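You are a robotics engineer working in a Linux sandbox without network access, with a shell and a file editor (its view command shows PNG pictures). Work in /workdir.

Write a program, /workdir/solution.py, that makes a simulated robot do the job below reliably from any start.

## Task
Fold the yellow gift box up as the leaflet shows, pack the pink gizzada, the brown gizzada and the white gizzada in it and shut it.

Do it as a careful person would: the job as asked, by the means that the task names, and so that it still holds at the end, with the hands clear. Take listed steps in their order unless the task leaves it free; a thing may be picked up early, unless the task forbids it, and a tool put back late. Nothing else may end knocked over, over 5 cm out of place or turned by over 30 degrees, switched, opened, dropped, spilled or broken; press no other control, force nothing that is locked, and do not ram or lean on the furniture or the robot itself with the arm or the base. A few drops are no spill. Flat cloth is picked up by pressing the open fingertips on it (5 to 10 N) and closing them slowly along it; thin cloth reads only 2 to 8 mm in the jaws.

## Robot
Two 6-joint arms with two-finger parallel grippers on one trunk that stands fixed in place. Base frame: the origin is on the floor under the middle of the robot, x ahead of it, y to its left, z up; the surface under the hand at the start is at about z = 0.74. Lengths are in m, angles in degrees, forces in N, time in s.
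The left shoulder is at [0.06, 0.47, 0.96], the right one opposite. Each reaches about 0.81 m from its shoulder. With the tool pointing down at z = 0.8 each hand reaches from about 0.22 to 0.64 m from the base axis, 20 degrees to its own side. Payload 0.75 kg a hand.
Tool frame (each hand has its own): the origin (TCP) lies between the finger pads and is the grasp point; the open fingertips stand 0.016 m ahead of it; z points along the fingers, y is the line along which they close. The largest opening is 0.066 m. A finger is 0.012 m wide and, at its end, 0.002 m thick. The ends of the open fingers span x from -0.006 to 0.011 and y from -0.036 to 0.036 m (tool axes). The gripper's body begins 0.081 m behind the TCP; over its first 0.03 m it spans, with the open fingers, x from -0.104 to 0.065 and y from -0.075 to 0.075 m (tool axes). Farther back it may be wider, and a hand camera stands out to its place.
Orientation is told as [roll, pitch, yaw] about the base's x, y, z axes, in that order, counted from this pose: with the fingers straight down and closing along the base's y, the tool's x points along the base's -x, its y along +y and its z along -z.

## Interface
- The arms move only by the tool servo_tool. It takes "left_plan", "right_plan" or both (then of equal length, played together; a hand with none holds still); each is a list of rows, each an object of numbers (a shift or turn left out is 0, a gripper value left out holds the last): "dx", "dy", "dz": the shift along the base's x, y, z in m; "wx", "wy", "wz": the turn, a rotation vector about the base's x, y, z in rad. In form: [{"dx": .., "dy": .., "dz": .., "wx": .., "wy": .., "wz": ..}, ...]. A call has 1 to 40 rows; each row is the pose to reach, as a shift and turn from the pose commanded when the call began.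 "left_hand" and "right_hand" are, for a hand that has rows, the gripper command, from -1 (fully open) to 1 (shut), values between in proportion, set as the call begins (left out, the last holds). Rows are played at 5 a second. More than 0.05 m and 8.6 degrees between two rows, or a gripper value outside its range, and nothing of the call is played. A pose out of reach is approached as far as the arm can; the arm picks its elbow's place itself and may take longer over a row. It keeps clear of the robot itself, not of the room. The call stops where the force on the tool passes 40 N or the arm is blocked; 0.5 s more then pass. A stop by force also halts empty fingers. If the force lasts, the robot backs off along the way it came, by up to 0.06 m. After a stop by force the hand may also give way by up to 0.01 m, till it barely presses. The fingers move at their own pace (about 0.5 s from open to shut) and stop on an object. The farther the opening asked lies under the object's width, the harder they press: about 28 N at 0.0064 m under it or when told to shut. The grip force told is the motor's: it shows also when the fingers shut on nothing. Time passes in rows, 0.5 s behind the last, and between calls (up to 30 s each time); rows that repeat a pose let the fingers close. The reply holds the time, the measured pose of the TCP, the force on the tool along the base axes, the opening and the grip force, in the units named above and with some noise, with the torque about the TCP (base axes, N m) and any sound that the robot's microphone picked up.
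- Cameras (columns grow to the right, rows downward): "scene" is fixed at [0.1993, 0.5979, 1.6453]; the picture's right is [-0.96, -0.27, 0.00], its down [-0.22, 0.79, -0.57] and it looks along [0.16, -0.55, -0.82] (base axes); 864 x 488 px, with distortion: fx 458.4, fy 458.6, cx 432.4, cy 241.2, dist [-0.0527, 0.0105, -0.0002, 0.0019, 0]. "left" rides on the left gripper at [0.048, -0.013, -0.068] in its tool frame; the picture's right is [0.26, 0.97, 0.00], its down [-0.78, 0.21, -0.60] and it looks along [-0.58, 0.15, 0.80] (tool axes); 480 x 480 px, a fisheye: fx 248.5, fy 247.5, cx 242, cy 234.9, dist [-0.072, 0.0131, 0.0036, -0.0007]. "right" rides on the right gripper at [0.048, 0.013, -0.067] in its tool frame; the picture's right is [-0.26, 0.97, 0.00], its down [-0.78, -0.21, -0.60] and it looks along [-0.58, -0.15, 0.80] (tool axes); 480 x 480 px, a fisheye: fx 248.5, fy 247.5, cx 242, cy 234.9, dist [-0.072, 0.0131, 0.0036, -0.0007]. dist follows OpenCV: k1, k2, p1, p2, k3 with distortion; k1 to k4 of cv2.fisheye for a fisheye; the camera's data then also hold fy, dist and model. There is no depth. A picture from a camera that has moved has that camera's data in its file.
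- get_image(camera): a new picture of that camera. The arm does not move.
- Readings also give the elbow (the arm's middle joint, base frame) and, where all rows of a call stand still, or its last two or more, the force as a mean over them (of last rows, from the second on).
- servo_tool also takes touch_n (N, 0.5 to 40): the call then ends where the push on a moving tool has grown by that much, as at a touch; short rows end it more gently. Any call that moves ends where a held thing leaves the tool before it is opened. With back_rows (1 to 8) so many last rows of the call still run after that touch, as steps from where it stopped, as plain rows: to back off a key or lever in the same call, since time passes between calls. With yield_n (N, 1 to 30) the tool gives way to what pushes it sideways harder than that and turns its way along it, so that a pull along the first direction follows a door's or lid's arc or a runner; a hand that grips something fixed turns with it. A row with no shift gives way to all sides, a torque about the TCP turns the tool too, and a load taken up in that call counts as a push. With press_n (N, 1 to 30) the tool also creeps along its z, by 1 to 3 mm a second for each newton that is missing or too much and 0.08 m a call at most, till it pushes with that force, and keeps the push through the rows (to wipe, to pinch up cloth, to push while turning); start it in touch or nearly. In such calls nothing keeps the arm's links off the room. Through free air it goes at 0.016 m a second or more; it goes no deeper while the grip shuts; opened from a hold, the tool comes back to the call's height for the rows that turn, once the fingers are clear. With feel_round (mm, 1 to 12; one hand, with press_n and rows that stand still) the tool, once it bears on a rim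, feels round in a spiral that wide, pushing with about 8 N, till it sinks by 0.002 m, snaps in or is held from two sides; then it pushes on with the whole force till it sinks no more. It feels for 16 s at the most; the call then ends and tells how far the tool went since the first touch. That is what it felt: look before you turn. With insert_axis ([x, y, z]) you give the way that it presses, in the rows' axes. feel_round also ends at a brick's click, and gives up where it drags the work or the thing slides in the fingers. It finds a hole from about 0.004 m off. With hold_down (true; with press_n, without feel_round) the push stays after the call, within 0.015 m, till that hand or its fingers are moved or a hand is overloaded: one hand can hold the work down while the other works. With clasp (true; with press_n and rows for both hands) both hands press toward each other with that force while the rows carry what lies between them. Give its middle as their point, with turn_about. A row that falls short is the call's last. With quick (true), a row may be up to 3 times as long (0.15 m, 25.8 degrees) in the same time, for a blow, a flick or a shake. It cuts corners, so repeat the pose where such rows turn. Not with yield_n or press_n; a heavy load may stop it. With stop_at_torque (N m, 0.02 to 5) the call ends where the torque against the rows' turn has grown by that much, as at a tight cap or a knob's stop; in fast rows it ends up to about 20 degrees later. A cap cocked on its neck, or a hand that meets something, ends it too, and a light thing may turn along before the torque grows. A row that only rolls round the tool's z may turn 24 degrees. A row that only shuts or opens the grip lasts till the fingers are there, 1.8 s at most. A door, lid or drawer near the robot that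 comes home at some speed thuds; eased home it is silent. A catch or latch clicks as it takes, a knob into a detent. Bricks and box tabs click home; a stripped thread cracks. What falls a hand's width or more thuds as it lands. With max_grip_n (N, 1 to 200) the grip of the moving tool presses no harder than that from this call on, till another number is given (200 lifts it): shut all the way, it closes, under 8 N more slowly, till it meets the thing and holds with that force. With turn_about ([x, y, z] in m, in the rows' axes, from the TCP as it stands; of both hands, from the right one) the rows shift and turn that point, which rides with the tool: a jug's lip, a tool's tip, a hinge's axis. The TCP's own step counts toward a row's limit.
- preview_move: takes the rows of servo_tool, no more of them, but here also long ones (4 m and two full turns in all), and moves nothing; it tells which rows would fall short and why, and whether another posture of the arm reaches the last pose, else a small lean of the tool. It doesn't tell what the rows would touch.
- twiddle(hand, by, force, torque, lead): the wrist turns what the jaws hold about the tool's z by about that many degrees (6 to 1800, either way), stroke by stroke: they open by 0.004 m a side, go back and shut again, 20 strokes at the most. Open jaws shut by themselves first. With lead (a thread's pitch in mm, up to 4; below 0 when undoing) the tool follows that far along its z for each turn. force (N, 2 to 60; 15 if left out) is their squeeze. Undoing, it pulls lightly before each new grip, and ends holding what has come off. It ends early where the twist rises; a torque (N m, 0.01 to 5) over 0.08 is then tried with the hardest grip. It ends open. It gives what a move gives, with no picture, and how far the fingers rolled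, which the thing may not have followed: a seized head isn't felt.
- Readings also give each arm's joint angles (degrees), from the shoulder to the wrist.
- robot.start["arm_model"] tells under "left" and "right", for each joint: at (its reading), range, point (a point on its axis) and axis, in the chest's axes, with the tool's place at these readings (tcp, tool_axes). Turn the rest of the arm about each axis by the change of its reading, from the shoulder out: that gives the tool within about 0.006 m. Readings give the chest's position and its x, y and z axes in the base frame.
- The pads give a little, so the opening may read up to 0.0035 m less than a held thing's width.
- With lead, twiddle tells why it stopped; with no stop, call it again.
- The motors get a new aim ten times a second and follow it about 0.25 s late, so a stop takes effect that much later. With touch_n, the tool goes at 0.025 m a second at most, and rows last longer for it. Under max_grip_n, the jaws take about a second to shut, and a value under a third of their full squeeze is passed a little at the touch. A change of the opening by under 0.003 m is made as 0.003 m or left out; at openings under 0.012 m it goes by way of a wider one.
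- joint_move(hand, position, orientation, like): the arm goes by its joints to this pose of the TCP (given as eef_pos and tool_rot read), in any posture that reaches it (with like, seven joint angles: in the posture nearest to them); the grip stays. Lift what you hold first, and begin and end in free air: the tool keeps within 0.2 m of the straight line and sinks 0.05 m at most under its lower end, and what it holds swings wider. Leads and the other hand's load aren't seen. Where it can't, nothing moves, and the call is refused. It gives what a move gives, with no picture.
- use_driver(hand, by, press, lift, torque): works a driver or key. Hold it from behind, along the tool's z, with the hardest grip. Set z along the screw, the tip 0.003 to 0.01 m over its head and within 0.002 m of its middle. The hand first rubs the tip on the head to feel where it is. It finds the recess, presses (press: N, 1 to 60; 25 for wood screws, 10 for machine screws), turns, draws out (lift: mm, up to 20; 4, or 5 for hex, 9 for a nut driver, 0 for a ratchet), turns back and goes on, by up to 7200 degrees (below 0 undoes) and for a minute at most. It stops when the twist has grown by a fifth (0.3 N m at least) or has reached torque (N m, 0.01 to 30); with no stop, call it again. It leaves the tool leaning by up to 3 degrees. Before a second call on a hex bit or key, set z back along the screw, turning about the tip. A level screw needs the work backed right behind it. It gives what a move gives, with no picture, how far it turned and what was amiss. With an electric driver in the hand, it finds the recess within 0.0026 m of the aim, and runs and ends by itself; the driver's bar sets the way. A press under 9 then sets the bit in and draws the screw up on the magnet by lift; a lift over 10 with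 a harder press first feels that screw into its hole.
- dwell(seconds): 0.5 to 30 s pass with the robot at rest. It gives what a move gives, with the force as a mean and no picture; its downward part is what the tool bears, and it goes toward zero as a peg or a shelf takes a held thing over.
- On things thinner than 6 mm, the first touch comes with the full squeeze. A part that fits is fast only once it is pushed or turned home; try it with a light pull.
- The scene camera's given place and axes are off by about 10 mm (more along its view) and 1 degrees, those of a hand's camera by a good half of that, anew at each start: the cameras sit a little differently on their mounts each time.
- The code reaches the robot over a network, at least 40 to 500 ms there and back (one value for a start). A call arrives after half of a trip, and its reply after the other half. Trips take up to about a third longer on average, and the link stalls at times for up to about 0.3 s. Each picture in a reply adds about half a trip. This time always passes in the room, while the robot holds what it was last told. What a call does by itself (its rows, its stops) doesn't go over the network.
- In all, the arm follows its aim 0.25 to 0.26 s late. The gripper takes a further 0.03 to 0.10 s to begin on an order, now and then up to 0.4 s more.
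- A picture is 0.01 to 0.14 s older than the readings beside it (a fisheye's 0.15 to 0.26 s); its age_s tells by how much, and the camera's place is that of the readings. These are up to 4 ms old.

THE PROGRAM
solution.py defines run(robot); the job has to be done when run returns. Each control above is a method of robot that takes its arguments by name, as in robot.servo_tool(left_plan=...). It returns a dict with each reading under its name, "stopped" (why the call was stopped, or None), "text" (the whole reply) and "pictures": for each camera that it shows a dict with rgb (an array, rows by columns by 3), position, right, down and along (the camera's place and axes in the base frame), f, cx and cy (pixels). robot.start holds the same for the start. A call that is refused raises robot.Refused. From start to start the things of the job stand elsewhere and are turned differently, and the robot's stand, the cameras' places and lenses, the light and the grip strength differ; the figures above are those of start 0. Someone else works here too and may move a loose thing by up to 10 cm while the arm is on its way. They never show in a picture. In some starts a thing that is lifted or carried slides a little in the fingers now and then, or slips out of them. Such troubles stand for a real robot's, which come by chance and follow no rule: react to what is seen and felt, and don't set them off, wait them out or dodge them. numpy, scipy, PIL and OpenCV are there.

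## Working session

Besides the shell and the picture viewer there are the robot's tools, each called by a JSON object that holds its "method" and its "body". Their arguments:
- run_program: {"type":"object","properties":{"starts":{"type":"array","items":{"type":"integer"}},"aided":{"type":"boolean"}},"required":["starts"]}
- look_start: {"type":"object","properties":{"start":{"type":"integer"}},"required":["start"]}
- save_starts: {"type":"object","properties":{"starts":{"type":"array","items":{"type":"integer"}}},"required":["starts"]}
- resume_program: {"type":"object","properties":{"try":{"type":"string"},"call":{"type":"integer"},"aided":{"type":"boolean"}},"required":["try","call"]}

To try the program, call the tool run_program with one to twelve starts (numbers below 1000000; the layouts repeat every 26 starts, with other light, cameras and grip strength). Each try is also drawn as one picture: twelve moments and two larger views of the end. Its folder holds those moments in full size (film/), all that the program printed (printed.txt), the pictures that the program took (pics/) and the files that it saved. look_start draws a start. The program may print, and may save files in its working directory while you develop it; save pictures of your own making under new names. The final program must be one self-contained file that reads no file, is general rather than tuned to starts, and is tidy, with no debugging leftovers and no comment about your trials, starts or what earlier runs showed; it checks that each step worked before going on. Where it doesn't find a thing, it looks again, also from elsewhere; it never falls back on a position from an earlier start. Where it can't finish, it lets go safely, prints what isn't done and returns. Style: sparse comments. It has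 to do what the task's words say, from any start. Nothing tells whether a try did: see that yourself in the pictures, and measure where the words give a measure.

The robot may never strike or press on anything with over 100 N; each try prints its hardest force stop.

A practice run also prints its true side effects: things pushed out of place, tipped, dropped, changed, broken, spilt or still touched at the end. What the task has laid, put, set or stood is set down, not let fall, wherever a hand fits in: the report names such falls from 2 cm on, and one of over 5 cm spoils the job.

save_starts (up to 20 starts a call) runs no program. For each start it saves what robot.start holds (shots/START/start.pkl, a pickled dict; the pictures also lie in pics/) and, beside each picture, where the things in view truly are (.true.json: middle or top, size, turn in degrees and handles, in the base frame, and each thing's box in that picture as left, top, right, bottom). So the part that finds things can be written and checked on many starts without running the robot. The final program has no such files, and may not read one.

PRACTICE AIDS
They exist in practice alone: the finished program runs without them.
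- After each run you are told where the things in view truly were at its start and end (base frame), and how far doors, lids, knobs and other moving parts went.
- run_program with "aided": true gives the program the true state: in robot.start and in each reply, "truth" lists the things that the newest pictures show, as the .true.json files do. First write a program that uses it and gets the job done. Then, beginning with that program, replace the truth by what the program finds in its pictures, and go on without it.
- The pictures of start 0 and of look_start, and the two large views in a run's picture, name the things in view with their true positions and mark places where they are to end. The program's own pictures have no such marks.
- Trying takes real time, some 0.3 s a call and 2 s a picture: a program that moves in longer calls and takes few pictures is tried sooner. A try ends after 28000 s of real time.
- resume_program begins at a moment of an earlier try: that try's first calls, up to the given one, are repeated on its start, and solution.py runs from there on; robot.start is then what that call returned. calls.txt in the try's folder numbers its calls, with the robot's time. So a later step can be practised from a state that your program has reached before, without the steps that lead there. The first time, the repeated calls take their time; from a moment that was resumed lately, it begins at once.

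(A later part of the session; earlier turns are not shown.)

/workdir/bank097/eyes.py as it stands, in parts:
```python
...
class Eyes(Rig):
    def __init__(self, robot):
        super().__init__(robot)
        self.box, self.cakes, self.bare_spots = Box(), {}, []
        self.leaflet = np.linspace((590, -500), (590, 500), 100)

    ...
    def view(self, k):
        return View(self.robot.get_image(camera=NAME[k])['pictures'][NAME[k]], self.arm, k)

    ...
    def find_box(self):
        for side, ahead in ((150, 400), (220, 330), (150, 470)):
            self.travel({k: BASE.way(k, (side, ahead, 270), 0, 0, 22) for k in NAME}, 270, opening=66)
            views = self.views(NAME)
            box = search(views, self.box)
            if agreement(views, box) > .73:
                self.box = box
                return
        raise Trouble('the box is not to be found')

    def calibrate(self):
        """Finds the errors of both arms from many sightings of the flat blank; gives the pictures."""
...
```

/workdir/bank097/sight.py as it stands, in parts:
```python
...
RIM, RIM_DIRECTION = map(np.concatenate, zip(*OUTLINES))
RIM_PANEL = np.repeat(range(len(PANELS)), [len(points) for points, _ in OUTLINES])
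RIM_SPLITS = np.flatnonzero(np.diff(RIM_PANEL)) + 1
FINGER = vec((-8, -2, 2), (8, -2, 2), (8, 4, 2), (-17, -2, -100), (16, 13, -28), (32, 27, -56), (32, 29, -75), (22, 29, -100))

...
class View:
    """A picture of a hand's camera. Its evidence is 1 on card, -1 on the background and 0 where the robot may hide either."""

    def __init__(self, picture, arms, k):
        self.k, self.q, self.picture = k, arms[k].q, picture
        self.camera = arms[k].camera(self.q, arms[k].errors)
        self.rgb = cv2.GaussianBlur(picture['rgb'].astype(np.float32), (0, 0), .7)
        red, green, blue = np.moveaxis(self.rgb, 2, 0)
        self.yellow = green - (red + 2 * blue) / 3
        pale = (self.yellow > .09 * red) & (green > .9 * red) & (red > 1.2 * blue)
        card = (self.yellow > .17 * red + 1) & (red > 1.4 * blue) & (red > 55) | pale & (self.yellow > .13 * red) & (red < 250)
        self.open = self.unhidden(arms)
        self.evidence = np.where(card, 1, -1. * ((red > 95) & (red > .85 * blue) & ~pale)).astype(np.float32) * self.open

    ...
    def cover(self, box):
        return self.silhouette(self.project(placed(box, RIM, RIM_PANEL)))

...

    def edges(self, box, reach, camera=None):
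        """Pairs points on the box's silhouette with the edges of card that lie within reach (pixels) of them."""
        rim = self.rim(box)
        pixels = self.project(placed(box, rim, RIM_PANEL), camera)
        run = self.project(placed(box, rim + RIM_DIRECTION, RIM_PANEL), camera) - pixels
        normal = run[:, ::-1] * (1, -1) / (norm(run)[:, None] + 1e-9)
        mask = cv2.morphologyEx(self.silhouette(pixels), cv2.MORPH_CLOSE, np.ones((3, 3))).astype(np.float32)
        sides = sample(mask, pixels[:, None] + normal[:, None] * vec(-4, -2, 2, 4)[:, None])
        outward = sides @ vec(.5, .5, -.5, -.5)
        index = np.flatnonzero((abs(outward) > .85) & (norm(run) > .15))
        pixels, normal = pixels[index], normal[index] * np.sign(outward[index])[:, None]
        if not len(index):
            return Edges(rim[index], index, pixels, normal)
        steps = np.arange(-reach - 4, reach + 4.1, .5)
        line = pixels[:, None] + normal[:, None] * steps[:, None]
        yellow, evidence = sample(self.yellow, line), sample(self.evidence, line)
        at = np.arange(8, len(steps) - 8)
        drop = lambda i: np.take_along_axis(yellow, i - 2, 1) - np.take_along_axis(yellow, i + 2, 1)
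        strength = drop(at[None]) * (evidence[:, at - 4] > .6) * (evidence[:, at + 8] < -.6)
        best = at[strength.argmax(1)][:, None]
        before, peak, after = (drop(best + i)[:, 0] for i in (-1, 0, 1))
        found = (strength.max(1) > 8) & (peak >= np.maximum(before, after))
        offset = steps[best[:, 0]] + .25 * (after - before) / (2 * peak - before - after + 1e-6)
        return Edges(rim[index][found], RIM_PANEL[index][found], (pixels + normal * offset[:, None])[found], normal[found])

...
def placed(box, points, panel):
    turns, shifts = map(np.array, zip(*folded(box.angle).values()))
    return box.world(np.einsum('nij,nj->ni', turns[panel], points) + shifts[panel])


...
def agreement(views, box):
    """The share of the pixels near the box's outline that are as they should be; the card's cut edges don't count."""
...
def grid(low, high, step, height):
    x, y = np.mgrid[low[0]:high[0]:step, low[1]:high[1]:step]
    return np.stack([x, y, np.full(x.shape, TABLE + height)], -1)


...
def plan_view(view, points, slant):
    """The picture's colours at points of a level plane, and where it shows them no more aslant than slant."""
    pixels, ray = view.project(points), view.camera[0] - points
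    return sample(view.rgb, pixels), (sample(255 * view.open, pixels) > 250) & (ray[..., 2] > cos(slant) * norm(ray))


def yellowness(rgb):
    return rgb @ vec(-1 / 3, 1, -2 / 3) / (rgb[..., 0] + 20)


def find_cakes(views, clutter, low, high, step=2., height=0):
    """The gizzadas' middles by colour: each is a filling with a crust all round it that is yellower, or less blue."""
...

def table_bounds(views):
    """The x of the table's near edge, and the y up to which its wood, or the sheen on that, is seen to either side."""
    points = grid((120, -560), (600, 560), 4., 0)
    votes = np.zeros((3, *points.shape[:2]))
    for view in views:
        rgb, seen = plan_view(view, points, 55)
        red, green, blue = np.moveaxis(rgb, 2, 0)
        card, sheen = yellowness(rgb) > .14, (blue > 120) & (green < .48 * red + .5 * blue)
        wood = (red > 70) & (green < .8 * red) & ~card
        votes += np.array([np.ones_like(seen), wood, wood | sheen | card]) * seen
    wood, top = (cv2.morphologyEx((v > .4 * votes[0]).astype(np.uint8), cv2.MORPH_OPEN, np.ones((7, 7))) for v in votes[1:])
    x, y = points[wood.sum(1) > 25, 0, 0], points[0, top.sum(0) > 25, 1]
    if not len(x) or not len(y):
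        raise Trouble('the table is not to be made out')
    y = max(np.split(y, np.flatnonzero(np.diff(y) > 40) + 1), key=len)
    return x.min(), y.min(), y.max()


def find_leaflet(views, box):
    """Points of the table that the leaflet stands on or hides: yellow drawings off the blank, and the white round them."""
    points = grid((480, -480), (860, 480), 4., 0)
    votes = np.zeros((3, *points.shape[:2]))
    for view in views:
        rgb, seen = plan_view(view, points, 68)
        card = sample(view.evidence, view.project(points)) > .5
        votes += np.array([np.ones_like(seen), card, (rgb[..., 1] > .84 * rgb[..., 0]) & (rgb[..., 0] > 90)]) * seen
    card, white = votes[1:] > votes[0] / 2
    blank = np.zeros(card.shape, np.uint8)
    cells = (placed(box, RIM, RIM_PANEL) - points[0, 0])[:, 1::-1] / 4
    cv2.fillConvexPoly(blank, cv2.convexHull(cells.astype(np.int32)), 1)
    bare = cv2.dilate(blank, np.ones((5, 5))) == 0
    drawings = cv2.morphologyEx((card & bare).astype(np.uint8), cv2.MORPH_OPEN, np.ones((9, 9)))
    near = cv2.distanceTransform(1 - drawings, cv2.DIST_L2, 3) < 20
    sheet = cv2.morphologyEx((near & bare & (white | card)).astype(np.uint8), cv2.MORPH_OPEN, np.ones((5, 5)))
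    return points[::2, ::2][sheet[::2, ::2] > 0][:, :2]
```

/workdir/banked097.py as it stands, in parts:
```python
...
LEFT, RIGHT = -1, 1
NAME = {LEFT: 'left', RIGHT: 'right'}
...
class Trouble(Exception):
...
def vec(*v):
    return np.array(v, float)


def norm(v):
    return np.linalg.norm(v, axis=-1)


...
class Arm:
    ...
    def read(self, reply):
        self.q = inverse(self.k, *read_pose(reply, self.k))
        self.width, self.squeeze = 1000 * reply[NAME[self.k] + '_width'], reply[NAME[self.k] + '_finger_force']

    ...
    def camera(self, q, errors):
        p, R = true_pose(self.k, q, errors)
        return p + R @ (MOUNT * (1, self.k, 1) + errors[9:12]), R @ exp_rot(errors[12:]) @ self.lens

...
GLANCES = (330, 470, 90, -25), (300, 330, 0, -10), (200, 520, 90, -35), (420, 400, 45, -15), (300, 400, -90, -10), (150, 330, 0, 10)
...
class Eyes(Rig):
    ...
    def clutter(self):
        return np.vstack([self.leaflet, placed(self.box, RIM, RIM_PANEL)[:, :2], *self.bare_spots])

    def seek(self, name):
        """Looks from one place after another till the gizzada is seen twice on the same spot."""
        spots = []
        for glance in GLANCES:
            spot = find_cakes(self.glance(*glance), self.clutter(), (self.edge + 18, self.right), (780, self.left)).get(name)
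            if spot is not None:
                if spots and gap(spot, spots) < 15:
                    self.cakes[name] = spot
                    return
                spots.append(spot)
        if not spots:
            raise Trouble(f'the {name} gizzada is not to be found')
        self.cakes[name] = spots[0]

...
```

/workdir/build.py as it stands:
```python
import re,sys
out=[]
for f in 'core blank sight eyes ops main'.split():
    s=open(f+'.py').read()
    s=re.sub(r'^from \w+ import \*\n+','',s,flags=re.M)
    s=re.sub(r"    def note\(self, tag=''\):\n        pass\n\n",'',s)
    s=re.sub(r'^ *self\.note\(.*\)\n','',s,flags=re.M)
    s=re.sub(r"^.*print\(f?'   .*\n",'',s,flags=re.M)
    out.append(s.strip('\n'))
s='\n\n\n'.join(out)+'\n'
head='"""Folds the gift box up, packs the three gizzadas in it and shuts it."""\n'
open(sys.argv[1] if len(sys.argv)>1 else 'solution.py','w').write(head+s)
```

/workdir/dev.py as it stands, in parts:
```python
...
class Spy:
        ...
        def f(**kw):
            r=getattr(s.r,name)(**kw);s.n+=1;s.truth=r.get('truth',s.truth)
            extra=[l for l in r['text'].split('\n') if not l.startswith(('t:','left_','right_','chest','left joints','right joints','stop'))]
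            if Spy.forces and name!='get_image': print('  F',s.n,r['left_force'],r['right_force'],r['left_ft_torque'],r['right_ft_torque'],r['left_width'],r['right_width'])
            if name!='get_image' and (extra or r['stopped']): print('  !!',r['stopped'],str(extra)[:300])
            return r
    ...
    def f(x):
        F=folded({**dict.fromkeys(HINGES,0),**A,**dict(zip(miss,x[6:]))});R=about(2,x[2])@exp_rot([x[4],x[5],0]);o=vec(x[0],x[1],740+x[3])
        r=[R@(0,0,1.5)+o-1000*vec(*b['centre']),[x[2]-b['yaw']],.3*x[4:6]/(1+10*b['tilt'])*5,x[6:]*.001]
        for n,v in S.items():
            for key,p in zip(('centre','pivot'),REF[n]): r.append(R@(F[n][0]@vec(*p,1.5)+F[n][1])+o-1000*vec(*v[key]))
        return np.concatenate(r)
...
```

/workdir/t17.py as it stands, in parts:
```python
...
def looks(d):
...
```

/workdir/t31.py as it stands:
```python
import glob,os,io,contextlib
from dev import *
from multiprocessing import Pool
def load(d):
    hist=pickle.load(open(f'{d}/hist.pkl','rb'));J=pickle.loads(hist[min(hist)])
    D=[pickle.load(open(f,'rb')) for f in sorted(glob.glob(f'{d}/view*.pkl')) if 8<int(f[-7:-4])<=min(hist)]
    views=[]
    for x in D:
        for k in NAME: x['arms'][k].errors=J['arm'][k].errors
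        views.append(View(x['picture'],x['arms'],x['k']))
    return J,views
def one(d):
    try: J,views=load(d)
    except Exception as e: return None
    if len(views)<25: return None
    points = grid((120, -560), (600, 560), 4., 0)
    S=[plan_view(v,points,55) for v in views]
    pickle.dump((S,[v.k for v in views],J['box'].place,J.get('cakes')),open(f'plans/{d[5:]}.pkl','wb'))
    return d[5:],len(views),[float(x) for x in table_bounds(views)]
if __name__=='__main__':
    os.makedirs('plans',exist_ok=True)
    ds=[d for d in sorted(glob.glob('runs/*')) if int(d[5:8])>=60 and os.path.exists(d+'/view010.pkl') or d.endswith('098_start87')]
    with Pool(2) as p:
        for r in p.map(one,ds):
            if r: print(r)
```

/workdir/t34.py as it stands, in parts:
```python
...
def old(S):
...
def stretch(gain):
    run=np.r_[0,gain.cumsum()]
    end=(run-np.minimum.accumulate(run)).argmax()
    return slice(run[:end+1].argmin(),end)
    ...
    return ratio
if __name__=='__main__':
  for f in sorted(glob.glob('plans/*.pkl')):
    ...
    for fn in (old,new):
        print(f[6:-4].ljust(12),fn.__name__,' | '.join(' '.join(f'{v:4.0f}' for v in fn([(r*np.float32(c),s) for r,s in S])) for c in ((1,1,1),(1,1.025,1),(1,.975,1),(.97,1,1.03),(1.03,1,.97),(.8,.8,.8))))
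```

```bash
cd /workdir && python3 - <<'E'
import re
s=open('sight.py').read()
s=s.replace('''    def __init__(self, picture, arms, k):
        self.k, self.q, self.picture = k, arms[k].q, picture
        self.camera = arms[k].camera(self.q, arms[k].errors)
        self.rgb = cv2.GaussianBlur(picture['rgb'].astype(np.float32), (0, 0), .7)
''','''    def __init__(self, picture, arms, k, cast=1):
        self.k, self.q, self.picture = k, arms[k].q, picture
        self.camera = arms[k].camera(self.q, arms[k].errors)
        self.rgb = cv2.GaussianBlur(picture['rgb'] / np.float32((1, cast, cast ** .5)), (0, 0), .7)
''')
s=s.replace('''    def edges(self, box, reach, camera=None):
''','''    def cast(self, box):
        """How many times greener than it is the card looks."""
        red, green, _ = self.rgb[(self.evidence * self.cover(box) > 0) & (self.rgb[..., 0] < 250)].T
        return np.median(green / red) / CARD_GREEN if len(red) > 300 else 1

    def edges(self, box, reach, camera=None):
''')
s=s.replace('''FINGER = vec(''','''CARD_GREEN = .855
FINGER = vec(''',1)
a=s.index('def table_bounds');b=s.index('def find_leaflet')
s=s[:a]+'''def best_stretch(gains):
    """The slice of gains that has the greatest sum."""
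    sums = np.r_[0, gains.cumsum()]
    end = (sums - np.minimum.accumulate(sums)).argmax()
    return slice(sums[:end + 1].argmin(), end)


def table_bounds(views):
    """The near edge's x and both ends' y of the rectangle that best fits the table's wood and the sheen on that."""
    points = grid((120, -560), (600, 560), 4., 0)
    votes = np.zeros((2, *points.shape[:2]))
    for view in views:
        rgb, seen = plan_view(view, points, 55)
        red, green, blue = np.moveaxis(rgb, 2, 0)
        wood, sheen = (red > 85) & (green < .79 * red), (blue > 120) & (green < .48 * red + .5 * blue)
        votes += np.array([np.ones_like(seen), wood | sheen]) * (seen & (yellowness(rgb) < .14))
    gains = (votes[1] - .35 * votes[0]) / np.maximum(votes[0], 1)
    rows = best_stretch(gains.sum(1))
    top = points[rows, best_stretch(gains[rows].sum(0))]
    if not top.size:
        raise Trouble('the table is not to be made out')
    return top[0, 0, 0], top[0, 0, 1], top[0, -1, 1]


'''+s[b:]
open('sight.py','w').write(s)
s=open('eyes.py').read()
s=s.replace('''        self.leaflet = np.linspace((590''','''        self.casts = dict.fromkeys(NAME, 1)
        self.leaflet = np.linspace((590''')
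s=s.replace("['pictures'][NAME[k]], self.arm, k)","['pictures'][NAME[k]], self.arm, k, self.casts[k])")
s=s.replace('''                self.box = box
                return
        raise Trouble('the box is not''','''                self.box = box
                for view in views:
                    self.casts[view.k] *= view.cast(box)
                return
        raise Trouble('the box is not''')
open('eyes.py','w').write(s)
E
cat > t36.py <<'E'
import glob,os,io,contextlib,sys
from dev import *
from multiprocessing import Pool
def one(d):
    hist=pickle.load(open(f'{d}/hist.pkl','rb'));J=pickle.loads(hist[min(hist)])
    D=[pickle.load(open(f,'rb')) for f in sorted(glob.glob(f'{d}/view*.pkl')) if int(f[-7:-4])<=min(hist)]
    for x in D:
        for k in NAME: x['arms'][k].errors=J['arm'][k].errors
    box=J['box']
    raw=[View(x['picture'],x['arms'],x['k']) for x in D]
    casts={v.k:v.cast(box) for v in raw[:2]}
    o=d[5:].ljust(12)+' cast '+' '.join(f"{casts[k]:.3f}({np.median([v.cast(box) for v in raw[2:] if v.k==k]):.3f}~{np.std([v.cast(box) for v in raw[2:] if v.k==k]):.3f})" for k in NAME)
    for views in (raw[2:],[View(x['picture'],x['arms'],x['k'],casts[x['k']]) for x in D[2:]]):
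        b=table_bounds(views[:32]);L=find_leaflet(views[:28],box)
        s=io.StringIO()
        with contextlib.redirect_stdout(s): c=find_cakes(views[:32],np.r_[L,placed(box,RIM,RIM_PANEL)[:,:2]],(b[0]+18,b[1]),(780,b[2]))
        T=[l.split() for l in s.getvalue().split('\n') if l]
        o+=f'\n    {b[0]:.0f} {b[1]:.0f} {b[2]:.0f} leaf {len(L)} {L[:,0].min():.0f} agr {agreement(views[:28],box):.3f} '+' '.join(f"{l[1][0]}{l[2][2:]}/{l[-1][2:]}"+('!' if l[1] in c and norm(c[l[1]]-J['cakes'][l[1]])>15 else '') for l in T)
    return o
ds=['runs/'+f[6:-4] for f in sorted(glob.glob('plans/*.pkl')) if not any(s in f for s in('067','070_start12','070_start24'))]
with Pool(2) as p: print('\n'.join(p.map(one,ds)))
E
python3 t36.py
```

```text
063_start22  cast 1.042(1.040~0.003) 0.999(0.992~0.002)
    176 -560 520 leaf 1478 640 agr 1.000 p099/0 w047/01 b044/014
    176 -560 524 leaf 1408 640 agr 0.999 p099/0 w047/01 b042/014
070_start0   cast 0.985(0.988~0.002) 0.981(0.981~0.002)
    180 -560 556 leaf 1254 656 agr 1.000 p1/0 w051/016 b047/017
    180 -560 556 leaf 1289 656 agr 1.000 p1/0 w051/016 b048/017
070_start1   cast 1.004(1.001~0.007) 1.028(1.023~0.006)
    176 -560 468 leaf 1036 688 agr 1.000 p099/0 w041/009 b043/011
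    168 -560 468 leaf 947 696 agr 1.000 p099/0 w041/009 b042/011
070_start11  cast 0.971(0.953~0.006) 0.962(0.962~0.006)
    176 -560 464 leaf 1298 624 agr 1.000 p099/0 w053/009 b059/013
    176 -520 464 leaf 1365 624 agr 1.000 p099/0 w053/006 b061/011
070_start15  cast 0.991(0.994~0.004) 0.998(1.001~0.002)
    276 -560 460 leaf 574 744 agr 1.000 p1/0 w046/011 b039/01
    276 -560 460 leaf 579 736 agr 1.000 p1/0 w047/011 b04/01
070_start7   cast 0.984(0.981~0.003) 0.987(0.983~0.005)
    232 -560 512 leaf 917 720 agr 1.000 p1/0 w048/015 b052/01
    236 -560 512 leaf 936 720 agr 1.000 p1/0 w048/015 b053/01
070_start8   cast 0.967(0.967~0.004) 0.971(0.975~0.002)
    184 -560 416 leaf 1327 656 agr 0.999 p1/0 w045/016 b049/015
    184 -560 412 leaf 1379 656 agr 1.000 p1/0 w045/016 b051/015
073_start12  cast 1.018(1.020~0.002) 1.060(1.060~0.003)
    276 -560 460 leaf 720 736 agr 1.000 p099/0 w051/006 b056/009
    276 -560 460 leaf 667 744 agr 1.000 p099/0 w051/009 b054/009
073_start17  cast 0.927(0.931~0.008) 1.031(1.027~0.006)
    232 -548 520 leaf 941 704 agr 1.000 p099/0 w045/011 b046/014
    232 -560 512 leaf 1001 696 agr 1.000 p099/0 w045/009 b048/014
073_start21  cast 1.050(1.020~0.010) 1.053(1.052~0.005)
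    276 -560 460 leaf 1088 688 agr 1.000 p099/0 w045/006 b042/015
    152 -560 516 leaf 624 696 agr 0.998 p099/0 w044/022 b039/014
073_start23  cast 0.977(0.980~0.003) 1.004(0.995~0.004)
    276 -560 460 leaf 725 696 agr 1.000 p099/0 w053/011 b05/012
    276 -560 460 leaf 741 688 agr 1.000 p099/0 w053/011 b051/012
073_start24  cast 1.115(1.087~0.002) 1.004(0.999~0.002)
    180 -556 456 leaf 1347 656 agr 1.000 p1/0 w055/006 b046/012
    180 -560 464 leaf 1287 656 agr 1.000 p1/0 w055/014 b041/012
073_start3   cast 1.003(0.993~0.005) 0.989(0.995~0.002)
    180 -560 512 leaf 1418 624 agr 1.000 p098/0 w051/008 b043/016
    180 -560 512 leaf 1417 624 agr 1.000 p098/0 w051/008 b043/016
080_start42  cast 1.028(1.027~0.003) 0.993(0.993~0.002)
    228 -552 556 leaf 1153 680 agr 1.000 p1/0 w048/02 b041/013
    228 -548 556 leaf 1129 680 agr 1.000 p1/0 w048/02 b039/013
080_start44  cast 0.950(0.967~0.027) 1.000(1.004~0.006)
    228 -540 508 leaf 988 696 agr 1.000 p099/0 w04/013 b051/01
    232 -540 508 leaf 1039 696 agr 1.000 p1/0 w04/013 b055/01
098_start87  cast 1.059(1.060~0.004) 1.139(1.129~0.002)
    228 -560 556 leaf 1512 592 agr 0.993 p099/0 w044/007 b042/015
    148 -560 556 leaf 1178 632 agr 0.993 p099/0 w044/02 b038/014
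```

```bash
cd /workdir && cp bank097/eyes.py eyes.py && cp bank097/sight.py sight.py && cat > t37.py <<'E'
from t34 import *
def votes_of(S,m=.03,dark=.5):
    votes = np.zeros((2, *points.shape[:2]))
    middle=(points[...,0]>330)&(abs(points[...,1])<400)
    for rgb,seen in S:
        red, green, blue = np.moveaxis(rgb, 2, 0)
        bare=seen & (yellowness(rgb) < .14)
        tint=2*green/(red+blue+1)
        if (bare&middle).sum()>200:
            top=(tint<np.median(tint[bare&middle])+m)&(red>dark*np.median(red[bare&middle]))
            votes += np.array([bare, bare&top])
    return votes
def third(S,t=.5,**kw):
    votes=votes_of(S,**kw)
    gain = (votes[1] - t * votes[0]) / np.maximum(votes[0], 1)
    rows=stretch(gain.sum(1));cols=stretch(gain[rows].sum(0))
    top=points[rows,cols]
    if not top.size: return 0,0,0
    return top[0,0,0],top[0,0,1],top[0,-1,1]
if __name__=='__main__':
  ims=[]
  for f in sorted(glob.glob('plans/*.pkl')):
    if any(s in f for s in('067','070_start12','070_start24')): continue
    S,ks,place,cakes=pickle.load(open(f,'rb'))
    print(f[6:-4].ljust(12),' | '.join(' '.join(f'{v:4.0f}' for v in third([(r*np.float32(c),s) for r,s in S])) for c in ((1,1,1),(1,1.05,1),(1,.95,1),(.95,1,1.05),(1.05,1,.95),(.7,.7,.7))))
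    v=votes_of(S);s=np.where(v[0]>0,v[1]/(v[0]+1e-6),.5)
    im=cv2.resize(np.dstack([255*s]*3).astype(np.uint8),None,fx=1.3,fy=1.3)
    cv2.putText(im,f[6:-4],(5,150),0,.5,(0,155,0),1);ims.append(im)
  cv2.imwrite('m.png',np.vstack([np.hstack(ims[i:i+4]) for i in range(0,len(ims),4)]))
E
python3 t37.py
```

```text
063_start22   180 -560  512 |  180 -560  456 |  180 -560  512 |  180 -560  508 |  180 -560  512 |  180 -560  512
070_start0    180 -560  556 |  180 -560  552 |  180 -560  556 |  180 -560  552 |  180 -560  556 |  180 -560  556
070_start1    176 -560  464 |  176 -560  464 |  176 -560  468 |  176 -560  468 |  176 -560  464 |  176 -560  464
070_start11   176 -560  460 |  176 -560  460 |  176 -560  460 |  176 -560  460 |  176 -560  460 |  176 -560  460
070_start15   276 -560  456 |  280 -560  456 |  276 -560  456 |  276 -560  368 |  276 -560  456 |  276 -560  456
070_start7    236 -560  508 |  236 -560  432 |  236 -560  508 |  236 -560  400 |  236 -560  508 |  236 -560  508
070_start8    184 -560  408 |  184 -560  408 |  184 -560  408 |  184 -560  348 |  184 -560  412 |  184 -560  408
073_start12   276 -560  460 |  276 -560  460 |  276 -560  460 |  276 -560  460 |  276 -560  460 |  276 -560  460
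073_start17   232 -536  508 |  232 -532  508 |  232 -544  508 |  232 -532  384 |  232 -540  508 |  232 -536  508
073_start21   272 -560  464 |  276 -560  464 |  272 -560  464 |  252 -560  464 |  276 -560  464 |  272 -560  464
073_start23   280 -560  456 |  280 -560  456 |  280 -560  456 |  280 -560  456 |  280 -560  456 |  280 -560  456
073_start24   180 -560  460 |  180 -560  460 |  176 -560  460 |  176 -560  460 |  180 -560  460 |  180 -560  460
073_start3    180 -560  344 |  180 -560  340 |  180 -560  348 |  180 -560  332 |  180 -560  372 |  180 -560  344
080_start42   228 -560  428 |  228 -560  412 |  228 -560  436 |  228 -560  384 |  228 -560  484 |  228 -560  432
080_start44   232 -552  504 |  232 -548  504 |  232 -556  504 |  232 -556  504 |  232 -548  504 |  232 -552  504
098_start87   224 -560  556 |  224 -560  556 |  224 -560  556 |  224 -560  556 |  224 -560  556 |  224 -560  556
```

View /workdir/m.png

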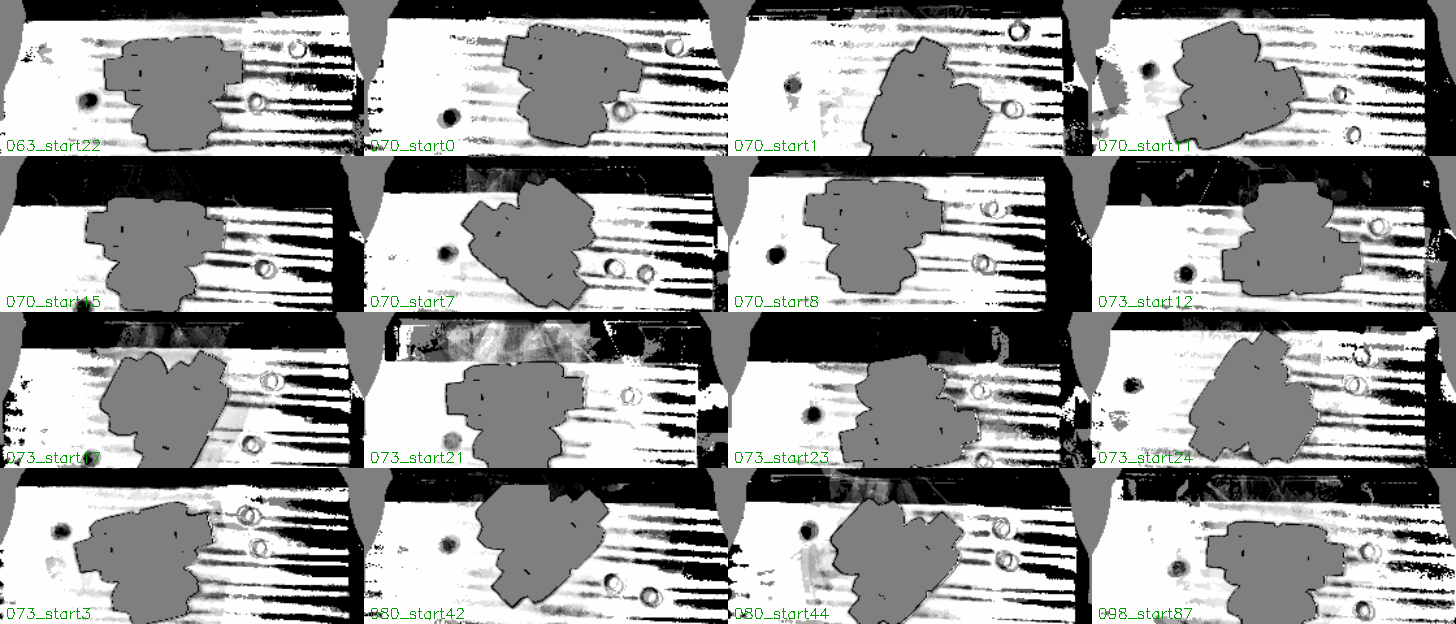

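```bash
cd /workdir && cat > t38.py <<'E'
from t34 import *
def votes_of(S,m=.025,dark=.6,w=.77):
    votes = np.zeros((2, *points.shape[:2]))
    middle=(points[...,0]>330)&(abs(points[...,1])<400)
    for rgb,seen in S:
        red, green, blue = np.moveaxis(rgb, 2, 0)
        bare=seen & (yellowness(rgb) < .14)
        tint=2*green/(red+blue+1)
        if (bare&middle).sum()>200:
            top=((tint<np.median(tint[bare&middle])+m)|(green<w*red))&(red>dark*np.median(red[bare&middle]))
            votes += np.array([bare, bare&top])
    return votes
def third(S,t=.45,**kw):
    votes=votes_of(S,**kw)
    gain = (votes[1] - t * votes[0]) / np.maximum(votes[0], 1)
    rows=stretch(gain.sum(1));cols=stretch(gain[rows].sum(0))
    top=points[rows,cols]
    if not top.size: return 0,0,0
    return top[0,0,0],top[0,0,1],top[0,-1,1]
if __name__=='__main__':
  ims=[]
  for f in sorted(glob.glob('plans/*.pkl')):
    if any(s in f for s in('067','070_start12','070_start24')): continue
    S,ks,place,cakes=pickle.load(open(f,'rb'))
    print(f[6:-4].ljust(12),' | '.join(' '.join(f'{v:4.0f}' for v in third([(r*np.float32(c),s) for r,s in S])) for c in ((1,1,1),(1,1.05,1),(1,.95,1),(.95,1,1.05),(1.05,1,.95),(.7,.7,.7))))
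    v=votes_of(S);s=np.where(v[0]>0,v[1]/(v[0]+1e-6),.5)
    im=cv2.resize(np.dstack([255*s]*3).astype(np.uint8),None,fx=1.3,fy=1.3)
    cv2.putText(im,f[6:-4],(5,150),0,.5,(0,155,0),1);ims.append(im)
  cv2.imwrite('m.png',np.vstack([np.hstack(ims[i:i+4]) for i in range(0,len(ims),4)]))
E
python3 t38.py
```

```text
063_start22   184 -560  516 |  184 -560  456 |  184 -560  524 |  184 -560  456 |  184 -560  524 |  184 -560  516
070_start0    180 -560  556 |  180 -560  556 |  176 -560  556 |  180 -560  556 |  176 -560  556 |  180 -560  556
070_start1    180 -560  468 |  180 -560  464 |  176 -560  468 |  180 -560  464 |  176 -560  468 |  180 -560  468
070_start11   176 -560  464 |  180 -560  460 |  176 -560  464 |  180 -560  460 |  176 -560  464 |  176 -560  464
070_start15   276 -560  460 |  276 -560  460 |  276 -560  460 |  276 -560  456 |  276 -560  460 |  276 -560  460
070_start7    236 -560  508 |  236 -560  508 |  236 -560  512 |  236 -560  508 |  236 -560  512 |  236 -560  508
070_start8    184 -560  412 |  184 -560  412 |  184 -560  416 |  184 -560  412 |  184 -560  416 |  184 -560  412
073_start12   276 -560  460 |  276 -560  456 |  276 -560  460 |  276 -560  460 |  276 -560  460 |  276 -560  460
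073_start17   232 -532  512 |  232 -528  512 |  232 -536  516 |  232 -532  512 |  232 -536  516 |  232 -532  512
073_start21   276 -560  460 |  276 -560  460 |  276 -560  460 |  272 -560  460 |  276 -560  460 |  276 -560  460
073_start23   280 -560  460 |  280 -560  456 |  276 -560  460 |  280 -560  456 |  276 -560  460 |  280 -560  460
073_start24   184 -560  460 |  184 -560  460 |  184 -560  460 |  184 -560  352 |  184 -560  460 |  184 -560  460
073_start3    192 -560  512 |  192 -560  508 |  192 -560  512 |  192 -560  508 |  192 -560  512 |  192 -560  512
080_start42   228 -560  556 |  228 -560  416 |  228 -560  556 |  228 -560  388 |  228 -560  556 |  228 -560  556
080_start44   232 -548  508 |  232 -548  504 |  232 -552  508 |  232 -552  504 |  232 -540  508 |  232 -548  508
098_start87   224 -560  556 |  224 -560  556 |  224 -560  556 |  224 -560  556 |  224 -560  556 |  224 -560  556
```

```bash
cd /workdir && python3 - <<'E'
s=open('sight.py').read()
a=s.index('def table_bounds');b=s.index('def find_leaflet')
s=s[:a]+'''def best_stretch(gains):
    """The slice of gains that has the greatest sum."""
    sums = np.r_[0, gains.cumsum()]
    end = (sums - np.minimum.accumulate(sums)).argmax()
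    return slice(sums[:end + 1].argmin(), end)


def table_bounds(views):
    """The near edge's x and both ends' y of the rectangle that is wood, or no greener than the sheen on the wood."""
    points = grid((120, -560), (600, 560), 4., 0)
    middle = (points[..., 0] > 330) & (abs(points[..., 1]) < 400)
    votes = np.zeros((2, *points.shape[:2]))
    for view in views:
        rgb, seen = plan_view(view, points, 55)
        red, green, blue = np.moveaxis(rgb, 2, 0)
        bare, tint = seen & (yellowness(rgb) < .14), 2 * green / (red + blue + 1)
        if (bare & middle).sum() > 200:
            alike = (green < .77 * red) | (tint < np.median(tint[bare & middle]) + .025)
            votes += [bare, bare & alike & (red > .55 * np.median(red[bare & middle]))]
    gains = (votes[1] - .45 * votes[0]) / np.maximum(votes[0], 1)
    rows = best_stretch(gains.sum(1))
    top = points[rows, best_stretch(gains[rows].sum(0))]
    if not top.size:
        raise Trouble('the table is not to be made out')
    return top[0, 0, 0], top[0, 0, 1], top[0, -1, 1]


'''+s[b:]
open('sight.py','w').write(s)
s=open('eyes.py').read()
s=s.replace('''            spot = find_cakes(self.glance(*glance), self.clutter(), (self.edge + 18, self.right), (780, self.left)).get(name)
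''','''            spot = find_cakes(self.glance(*glance), self.clutter(), low, high).get(name)
''').replace('''        spots = []
        for glance in GLANCES:''','''        spots, low, high = [], (self.edge, min(self.right, -480)), (780, max(self.left, 480))
        for glance in GLANCES:''')
open('eyes.py','w').write(s)
E
cat > t39.py <<'E'
import glob,json,importlib.util
from dev import *
from multiprocessing import Pool
sp=importlib.util.spec_from_file_location('old','banked097.py');old=importlib.util.module_from_spec(sp);sp.loader.exec_module(old)
D={x['k']:x for x in [pickle.load(open(f,'rb')) for f in sorted(glob.glob('runs/098_start87/view*.pkl'))]}
def one(d):
    views=[]
    for f in [f for f in sorted(glob.glob(f'{d}/pics/*.png'),key=lambda f:int(f.split('/')[-1].split('_')[0])) if '/000_' not in f][2:34]:
        k=LEFT if 'left' in f else RIGHT;j=json.load(open(f[:-3]+'json'))
        v=View(dict(j,rgb=cv2.imread(f)[...,::-1]),D[k]['arms'],k)
        v.camera=1000*vec(*j['position']),np.array([j['right'],j['down'],j['along']]).T
        views.append(v)
    n=int(d.split('start')[1])
    return n%26,n,' '.join(f'{x:4.0f}' for x in old.table_bounds(views))+'  -> '+' '.join(f'{x:4.0f}' for x in table_bounds(views))
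with Pool(2) as p:
    for r in sorted(p.map(one,[d for r in('083','092','097') for d in glob.glob(f'runs/{r}_*')])): print(*r)
E
python3 t39.py; python3 t31.py
```

```text
0 26  180 -560  556  ->  196 -560  556
1 27  172 -560  444  ->  188 -560  440
2 54  160 -556  516  ->  184 -560  516
2 80  172 -560  524  ->  200 -560  520
3 29  164 -552  504  ->  184 -560  504
4 56  220 -560  528  ->  224 -560  516
4 82  216 -560  512  ->  228 -560  512
5 57  268 -560  508  ->  280 -560  468
6 58  212 -544  504  ->  224 -560  500
6 84  208 -556  500  ->  220 -560  496
7 33  204 -556  524  ->  212 -560  520
8 34  168 -560  432  ->  176 -560  412
9 61  212 -536  556  ->  224 -468  556
9 87  224 -480  556  ->  224 -560  556
10 62  208 -540  508  ->  220 -560  504
10 88  136 -516  520  ->  224 -560  496
11 37  176 -560  468  ->  184 -560  464
12 64  264 -528  472  ->  276 -560  472
12 90  276 -508  520  ->  280 -560  472
13 65  140 -540  556  ->  168 -500  556
14 66  156 -560  500  ->  160 -560  496
15 41  280 -532  464  ->  280 -560  460
16 68  236 -560  556  ->  240 -560  556
16 94  236 -560  556  ->  240 -560  556
17 43  120 -560  544  ->  216 -560  524
18 70  204 -552  524  ->  216 -560  516
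19 71  172 -536  540  ->  176 -556  532
19 97  160 -548  548  ->  172 -560  548
20 72  220 -560  504  ->  236 -560  488
21 47  276 -556  472  ->  284 -560  472
21 73  276 -560  468  ->  288 -560  464
21 99  272 -556  556  ->  288 -560  452
22 74  180 -560  492  ->  188 -560  496
23 75  280 -560  476  ->  284 -560  468
24 50  172 -536  540  ->  192 -560  444
25 77  232 -560  520  ->  236 -560  516
('063_start22', 32, [180.0, -560.0, 516.0])
('067_start1', 32, [180.0, -560.0, 468.0])
('067_start11', 32, [176.0, -560.0, 464.0])
('067_start15', 32, [276.0, -560.0, 460.0])
('067_start8', 32, [184.0, -560.0, 412.0])
('070_start0', 32, [180.0, -560.0, 556.0])
('070_start1', 32, [176.0, -560.0, 468.0])
('070_start11', 32, [176.0, -560.0, 464.0])
('070_start12', 32, [276.0, -560.0, 460.0])
('070_start15', 32, [276.0, -560.0, 460.0])
('070_start24', 32, [180.0, -560.0, 456.0])
('070_start7', 32, [236.0, -560.0, 508.0])
('070_start8', 32, [184.0, -560.0, 412.0])
('073_start12', 32, [276.0, -560.0, 460.0])
('073_start17', 32, [232.0, -532.0, 516.0])
('073_start21', 32, [276.0, -560.0, 460.0])
('073_start23', 32, [280.0, -560.0, 460.0])
('073_start24', 32, [180.0, -560.0, 460.0])
('073_start3', 32, [184.0, -560.0, 512.0])
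('080_start42', 32, [228.0, -560.0, 556.0])
('080_start44', 32, [232.0, -548.0, 508.0])
('098_start87', 32, [224.0, -560.0, 556.0])
```

```bash
cd /workdir && python3 build.py && python3 -c "import solution" && diff banked097.py solution.py | head -80
```

```text
695a696,702
> def best_stretch(gains):
>     """The slice of gains that has the greatest sum."""
>     sums = np.r_[0, gains.cumsum()]
>     end = (sums - np.minimum.accumulate(sums)).argmax()
>     return slice(sums[:end + 1].argmin(), end)
> 
> 
697c704
<     """The x of the table's near edge, and the y up to which its wood, or the sheen on that, is seen to either side."""
---
>     """The near edge's x and both ends' y of the rectangle that is wood, or no greener than the sheen on the wood."""
699c706,707
<     votes = np.zeros((3, *points.shape[:2]))
---
>     middle = (points[..., 0] > 330) & (abs(points[..., 1]) < 400)
>     votes = np.zeros((2, *points.shape[:2]))
703,708c711,718
<         card, sheen = yellowness(rgb) > .14, (blue > 120) & (green < .48 * red + .5 * blue)
<         wood = (red > 70) & (green < .8 * red) & ~card
<         votes += np.array([np.ones_like(seen), wood, wood | sheen | card]) * seen
<     wood, top = (cv2.morphologyEx((v > .4 * votes[0]).astype(np.uint8), cv2.MORPH_OPEN, np.ones((7, 7))) for v in votes[1:])
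<     x, y = points[wood.sum(1) > 25, 0, 0], points[0, top.sum(0) > 25, 1]
<     if not len(x) or not len(y):
---
>         bare, tint = seen & (yellowness(rgb) < .14), 2 * green / (red + blue + 1)
>         if (bare & middle).sum() > 200:
>             alike = (green < .77 * red) | (tint < np.median(tint[bare & middle]) + .025)
>             votes += [bare, bare & alike & (red > .55 * np.median(red[bare & middle]))]
>     gains = (votes[1] - .45 * votes[0]) / np.maximum(votes[0], 1)
>     rows = best_stretch(gains.sum(1))
>     top = points[rows, best_stretch(gains[rows].sum(0))]
>     if not top.size:
710,711c720
<     y = max(np.split(y, np.flatnonzero(np.diff(y) > 40) + 1), key=len)
<     return x.min(), y.min(), y.max()
---
>     return top[0, 0, 0], top[0, 0, 1], top[0, -1, 1]
828c837
<         spots = []
---
>         spots, low, high = [], (self.edge, min(self.right, -480)), (780, max(self.left, 480))
830c839
<             spot = find_cakes(self.glance(*glance), self.clutter(), (self.edge + 18, self.right), (780, self.left)).get(name)
---
>             spot = find_cakes(self.glance(*glance), self.clutter(), low, high).get(name)
```

{"method": "run_program", "body": {"starts": [104,105,107,109,111,112,113,115,117,118,119,121]}}

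```text
start 104: the program ran to its end; ended at 1012 s after 529 calls; force stops 0; side effects: none; picture: runs/099_start104/film.png
truly, at the start (base frame, m): yellow gift box middle [0.317, 0.081, 0.741], turned -101.0 degrees; pink gizzada middle [0.27, 0.39, 0.749], turned -40.0 degrees; yellow gift box inside top [0.321, 0.08, 0.743], turned -101.0 degrees; brown gizzada middle [0.457, 0.226, 0.749], turned -136.0 degrees; white gizzada middle [0.477, -0.293, 0.749], turned -59.0 degrees; yellow gift box right back ear middle [0.365, -0.058, 0.741], turned to 0.0 degrees (shut 90.0, open 0.0); yellow gift box right wall top middle [0.286, -0.076, 0.741], turned to 0.0 degrees (shut 90.0, open 0.0); yellow gift box right outer wall middle [0.291, -0.049, 0.741], turned to -0.0 degrees (shut 90.0, open 0.0); yellow gift box right inner wall middle [0.28, -0.102, 0.741], turned to 0.0 degrees (shut 90.0, open 0.0); yellow gift box right lid wing middle [0.442, -0.06, 0.741], turned to 0.0 degrees (shut 90.0, open 0.0); yellow gift box right front ear middle [0.219, -0.029, 0.741], turned to -0.0 degrees (shut 90.0, open 0.0); yellow gift box back wall middle [0.391, 0.066, 0.741], turned to -0.0 degrees (shut 90.0, open 0.0); yellow gift box lid middle [0.464, 0.052, 0.741], turned to -0.0 degrees (shut 90.0, open 0.0); yellow gift box left inner wall middle [0.354, 0.264, 0.741], turned to 0.0 degrees (shut 90.0, open 0.0); yellow gift box left wall top middle [0.348, 0.238, 0.741], turned to 0.0 degrees (shut 90.0, open 0.0); yellow gift box front wall middle [0.243, 0.096, 0.741], turned to 0.0 degrees (shut 90.0, open 0.0)
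truly, at the end (base frame, m): yellow gift box left wall top middle [0.393, 0.122, 0.79], turned to 83.5 degrees (shut 90.0, open 0.0); yellow gift box right wall top middle [0.401, -0.089, 0.79], turned to 80.7 degrees (shut 90.0, open 0.0); yellow gift box left lid wing middle [0.393, 0.111, 0.77], turned to 97.5 degrees (shut 90.0, open 0.0); yellow gift box right lid wing middle [0.401, -0.078, 0.77], turned to 97.1 degrees (shut 90.0, open 0.0); yellow gift box left outer wall middle [0.393, 0.125, 0.766], turned to 89.4 degrees (shut 90.0, open 0.0); yellow gift box left inner wall middle [0.393, 0.118, 0.767], turned to 95.5 degrees (shut 90.0, open 0.0); yellow gift box right inner wall middle [0.401, -0.085, 0.767], turned to 98.4 degrees (shut 90.0, open 0.0); yellow gift box right outer wall middle [0.401, -0.092, 0.766], turned to 89.5 degrees (shut 90.0, open 0.0); yellow gift box lid middle [0.397, 0.017, 0.787], turned to 91.1 degrees (shut 90.0, open 0.0); yellow gift box back wall middle [0.448, 0.018, 0.766], turned to 91.6 degrees (shut 90.0, open 0.0); yellow gift box front wall middle [0.345, 0.014, 0.765], turned to 88.9 degrees (shut 90.0, open 0.0); gift box leaflet middle [0.76, -0.056, 0.873], turned -93.0 degrees
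truly, parts that move: yellow gift box right back ear turns from 90 (shut) to 0 (open) degrees: 0 at the start, -67.8 to 172 on the way, 89.4 at the end; yellow gift box right wall top turns from 90 (shut) to 0 (open) degrees: 0 at the start, 0 to 99.2 on the way, 80.7 at the end; yellow gift box right outer wall turns from 90 (shut) to 0 (open) degrees: -0 at the start, -1.8 to 90.7 on the way, 89.5 at the end; yellow gift box right inner wall turns from 90 (shut) to 0 (open) degrees: 0 at the start, 0 to 108.8 on the way, 98.4 at the end; yellow gift box right lid wing turns from 90 (shut) to 0 (open) degrees: 0 at the start, -13.2 to 172 on the way, 97.1 at the end; yellow gift box right front ear turns from 90 (shut) to 0 (open) degrees: -0 at the start, -70.5 to 172 on the way, 89.4 at the end; yellow gift box back wall turns from 90 (shut) to 0 (open) degrees: -0 at the start, -0 to 159.1 on the way, 91.6 at the end; yellow gift box lid turns from 90 (shut) to 0 (open) degrees: -0 at the start, -13.1 to 91.1 on the way, 91.1 at the end
The box is folded, packed and shut.

start 105: the program ran to its end; ended at 1005 s after 518 calls; force stops 0; side effects: none; picture: runs/099_start105/film.png
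truly, at the start (base frame, m): yellow gift box middle [0.445, -0.013, 0.741], turned -24.0 degrees; pink gizzada middle [0.456, 0.298, 0.749], turned 120.0 degrees; yellow gift box inside top [0.446, -0.009, 0.743], turned -24.0 degrees; brown gizzada middle [0.228, 0.328, 0.749], turned 169.0 degrees; white gizzada middle [0.378, -0.366, 0.749], turned -156.0 degrees; yellow gift box left lid wing middle [0.403, 0.171, 0.741], turned to 0.0 degrees (shut 90.0, open 0.0); yellow gift box left back ear middle [0.36, 0.107, 0.741], turned to 0.0 degrees (shut 90.0, open 0.0); yellow gift box lid middle [0.507, 0.123, 0.741], turned to -0.0 degrees (shut 90.0, open 0.0); yellow gift box tuck flap middle [0.536, 0.187, 0.741], turned to 0.0 degrees (shut 90.0, open 0.0); yellow gift box left wall top middle [0.299, 0.053, 0.741], turned to 0.0 degrees (shut 90.0, open 0.0); yellow gift box left outer wall middle [0.324, 0.042, 0.741], turned to -0.0 degrees (shut 90.0, open 0.0); yellow gift box left inner wall middle [0.275, 0.064, 0.741], turned to 0.0 degrees (shut 90.0, open 0.0); yellow gift box left front ear middle [0.298, -0.028, 0.741], turned to -0.0 degrees (shut 90.0, open 0.0); yellow gift box back wall middle [0.476, 0.056, 0.741], turned to -0.0 degrees (shut 90.0, open 0.0); yellow gift box front wall middle [0.414, -0.082, 0.741], turned to 0.0 degrees (shut 90.0, open 0.0); yellow gift box right lid wing middle [0.611, 0.077, 0.741], turned to 0.0 degrees (shut 90.0, open 0.0)
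truly, at the end (base frame, m): yellow gift box right wall top middle [0.404, -0.093, 0.79], turned to 80.0 degrees (shut 90.0, open 0.0); yellow gift box left wall top middle [0.399, 0.118, 0.79], turned to 82.7 degrees (shut 90.0, open 0.0); yellow gift box right lid wing middle [0.403, -0.082, 0.77], turned to 97.0 degrees (shut 90.0, open 0.0); yellow gift box right inner wall middle [0.404, -0.089, 0.767], turned to 99.0 degrees (shut 90.0, open 0.0); yellow gift box right outer wall middle [0.404, -0.096, 0.766], turned to 89.5 degrees (shut 90.0, open 0.0); yellow gift box left lid wing middle [0.399, 0.107, 0.77], turned to 96.9 degrees (shut 90.0, open 0.0); yellow gift box left inner wall middle [0.399, 0.114, 0.767], turned to 96.4 degrees (shut 90.0, open 0.0); yellow gift box left outer wall middle [0.399, 0.121, 0.766], turned to 89.5 degrees (shut 90.0, open 0.0); yellow gift box lid middle [0.402, 0.013, 0.787], turned to 91.1 degrees (shut 90.0, open 0.0); yellow gift box back wall middle [0.452, 0.014, 0.766], turned to 91.6 degrees (shut 90.0, open 0.0); yellow gift box tuck flap middle [0.352, 0.011, 0.764], turned to 88.4 degrees (shut 90.0, open 0.0); yellow gift box front wall middle [0.349, 0.011, 0.765], turned to 88.9 degrees (shut 90.0, open 0.0); gift box leaflet middle [0.784, -0.08, 0.873], turned -90.0 degrees
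truly, parts that move: yellow gift box left lid wing turns from 90 (shut) to 0 (open) degrees: 0 at the start, 0 to 172 on the way, 96.9 at the end; yellow gift box left back ear turns from 90 (shut) to 0 (open) degrees: 0 at the start, -26.8 to 172 on the way, 89.4 at the end; yellow gift box lid turns from 90 (shut) to 0 (open) degrees: -0 at the start, -0 to 91.1 on the way, 91.1 at the end; yellow gift box tuck flap turns from 90 (shut) to 0 (open) degrees: 0 at the start, 0 to 140.9 on the way, 88.4 at the end; yellow gift box left wall top turns from 90 (shut) to 0 (open) degrees: 0 at the start, 0 to 98 on the way, 82.7 at the end; yellow gift box left outer wall turns from 90 (shut) to 0 (open) degrees: -0 at the start, -0 to 90.8 on the way, 89.5 at the end; yellow gift box left inner wall turns from 90 (shut) to 0 (open) degrees: 0 at the start, 0 to 108.7 on the way, 96.4 at the end; yellow gift box left front ear turns from 90 (shut) to 0 (open) degrees: -0 at the start, -68.4 to 172 on the way, 89.4 at the end
The box is folded, packed and shut.

start 107: the program ran to its end; ended at 914 s after 528 calls; force stops 0; side effects: none; picture: runs/099_start107/film.png
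truly, at the start (base frame, m): yellow gift box middle [0.347, -0.118, 0.741], turned -77.0 degrees; pink gizzada middle [0.363, 0.236, 0.749], turned -101.0 degrees; yellow gift box inside top [0.351, -0.118, 0.743], turned -77.0 degrees; brown gizzada middle [0.268, 0.201, 0.749], turned -107.0 degrees; white gizzada middle [0.316, -0.367, 0.749], turned -3.0 degrees; yellow gift box right outer wall middle [0.377, -0.248, 0.741], turned to -0.0 degrees (shut 90.0, open 0.0); yellow gift box right back ear middle [0.448, -0.226, 0.741], turned to 0.0 degrees (shut 90.0, open 0.0); yellow gift box right wall top middle [0.383, -0.274, 0.741], turned to 0.0 degrees (shut 90.0, open 0.0); yellow gift box right inner wall middle [0.389, -0.3, 0.741], turned to 0.0 degrees (shut 90.0, open 0.0); yellow gift box right front ear middle [0.303, -0.259, 0.741], turned to -0.0 degrees (shut 90.0, open 0.0); yellow gift box back wall middle [0.421, -0.101, 0.741], turned to -0.0 degrees (shut 90.0, open 0.0); yellow gift box right lid wing middle [0.519, -0.196, 0.741], turned to 0.0 degrees (shut 90.0, open 0.0); yellow gift box left inner wall middle [0.305, 0.063, 0.741], turned to 0.0 degrees (shut 90.0, open 0.0); yellow gift box left wall top middle [0.311, 0.037, 0.741], turned to 0.0 degrees (shut 90.0, open 0.0); yellow gift box front wall middle [0.274, -0.135, 0.741], turned to 0.0 degrees (shut 90.0, open 0.0); yellow gift box left outer wall middle [0.317, 0.011, 0.741], turned to -0.0 degrees (shut 90.0, open 0.0)
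truly, at the end (base frame, m): yellow gift box left wall top middle [0.394, 0.117, 0.79], turned to 79.7 degrees (shut 90.0, open 0.0); yellow gift box right wall top middle [0.398, -0.093, 0.79], turned to 79.7 degrees (shut 90.0, open 0.0); yellow gift box left lid wing middle [0.394, 0.107, 0.77], turned to 96.8 degrees (shut 90.0, open 0.0); yellow gift box left inner wall middle [0.394, 0.113, 0.767], turned to 99.3 degrees (shut 90.0, open 0.0); yellow gift box left outer wall middle [0.394, 0.12, 0.766], turned to 89.5 degrees (shut 90.0, open 0.0); yellow gift box right lid wing middle [0.397, -0.083, 0.77], turned to 96.7 degrees (shut 90.0, open 0.0); yellow gift box right inner wall middle [0.398, -0.09, 0.767], turned to 99.3 degrees (shut 90.0, open 0.0); yellow gift box right outer wall middle [0.398, -0.097, 0.766], turned to 89.5 degrees (shut 90.0, open 0.0); yellow gift box lid middle [0.396, 0.012, 0.787], turned to 91.1 degrees (shut 90.0, open 0.0); yellow gift box back wall middle [0.447, 0.013, 0.766], turned to 91.6 degrees (shut 90.0, open 0.0); yellow gift box front wall middle [0.344, 0.011, 0.765], turned to 88.9 degrees (shut 90.0, open 0.0); gift box leaflet middle [0.718, -0.052, 0.873], turned -89.0 degrees
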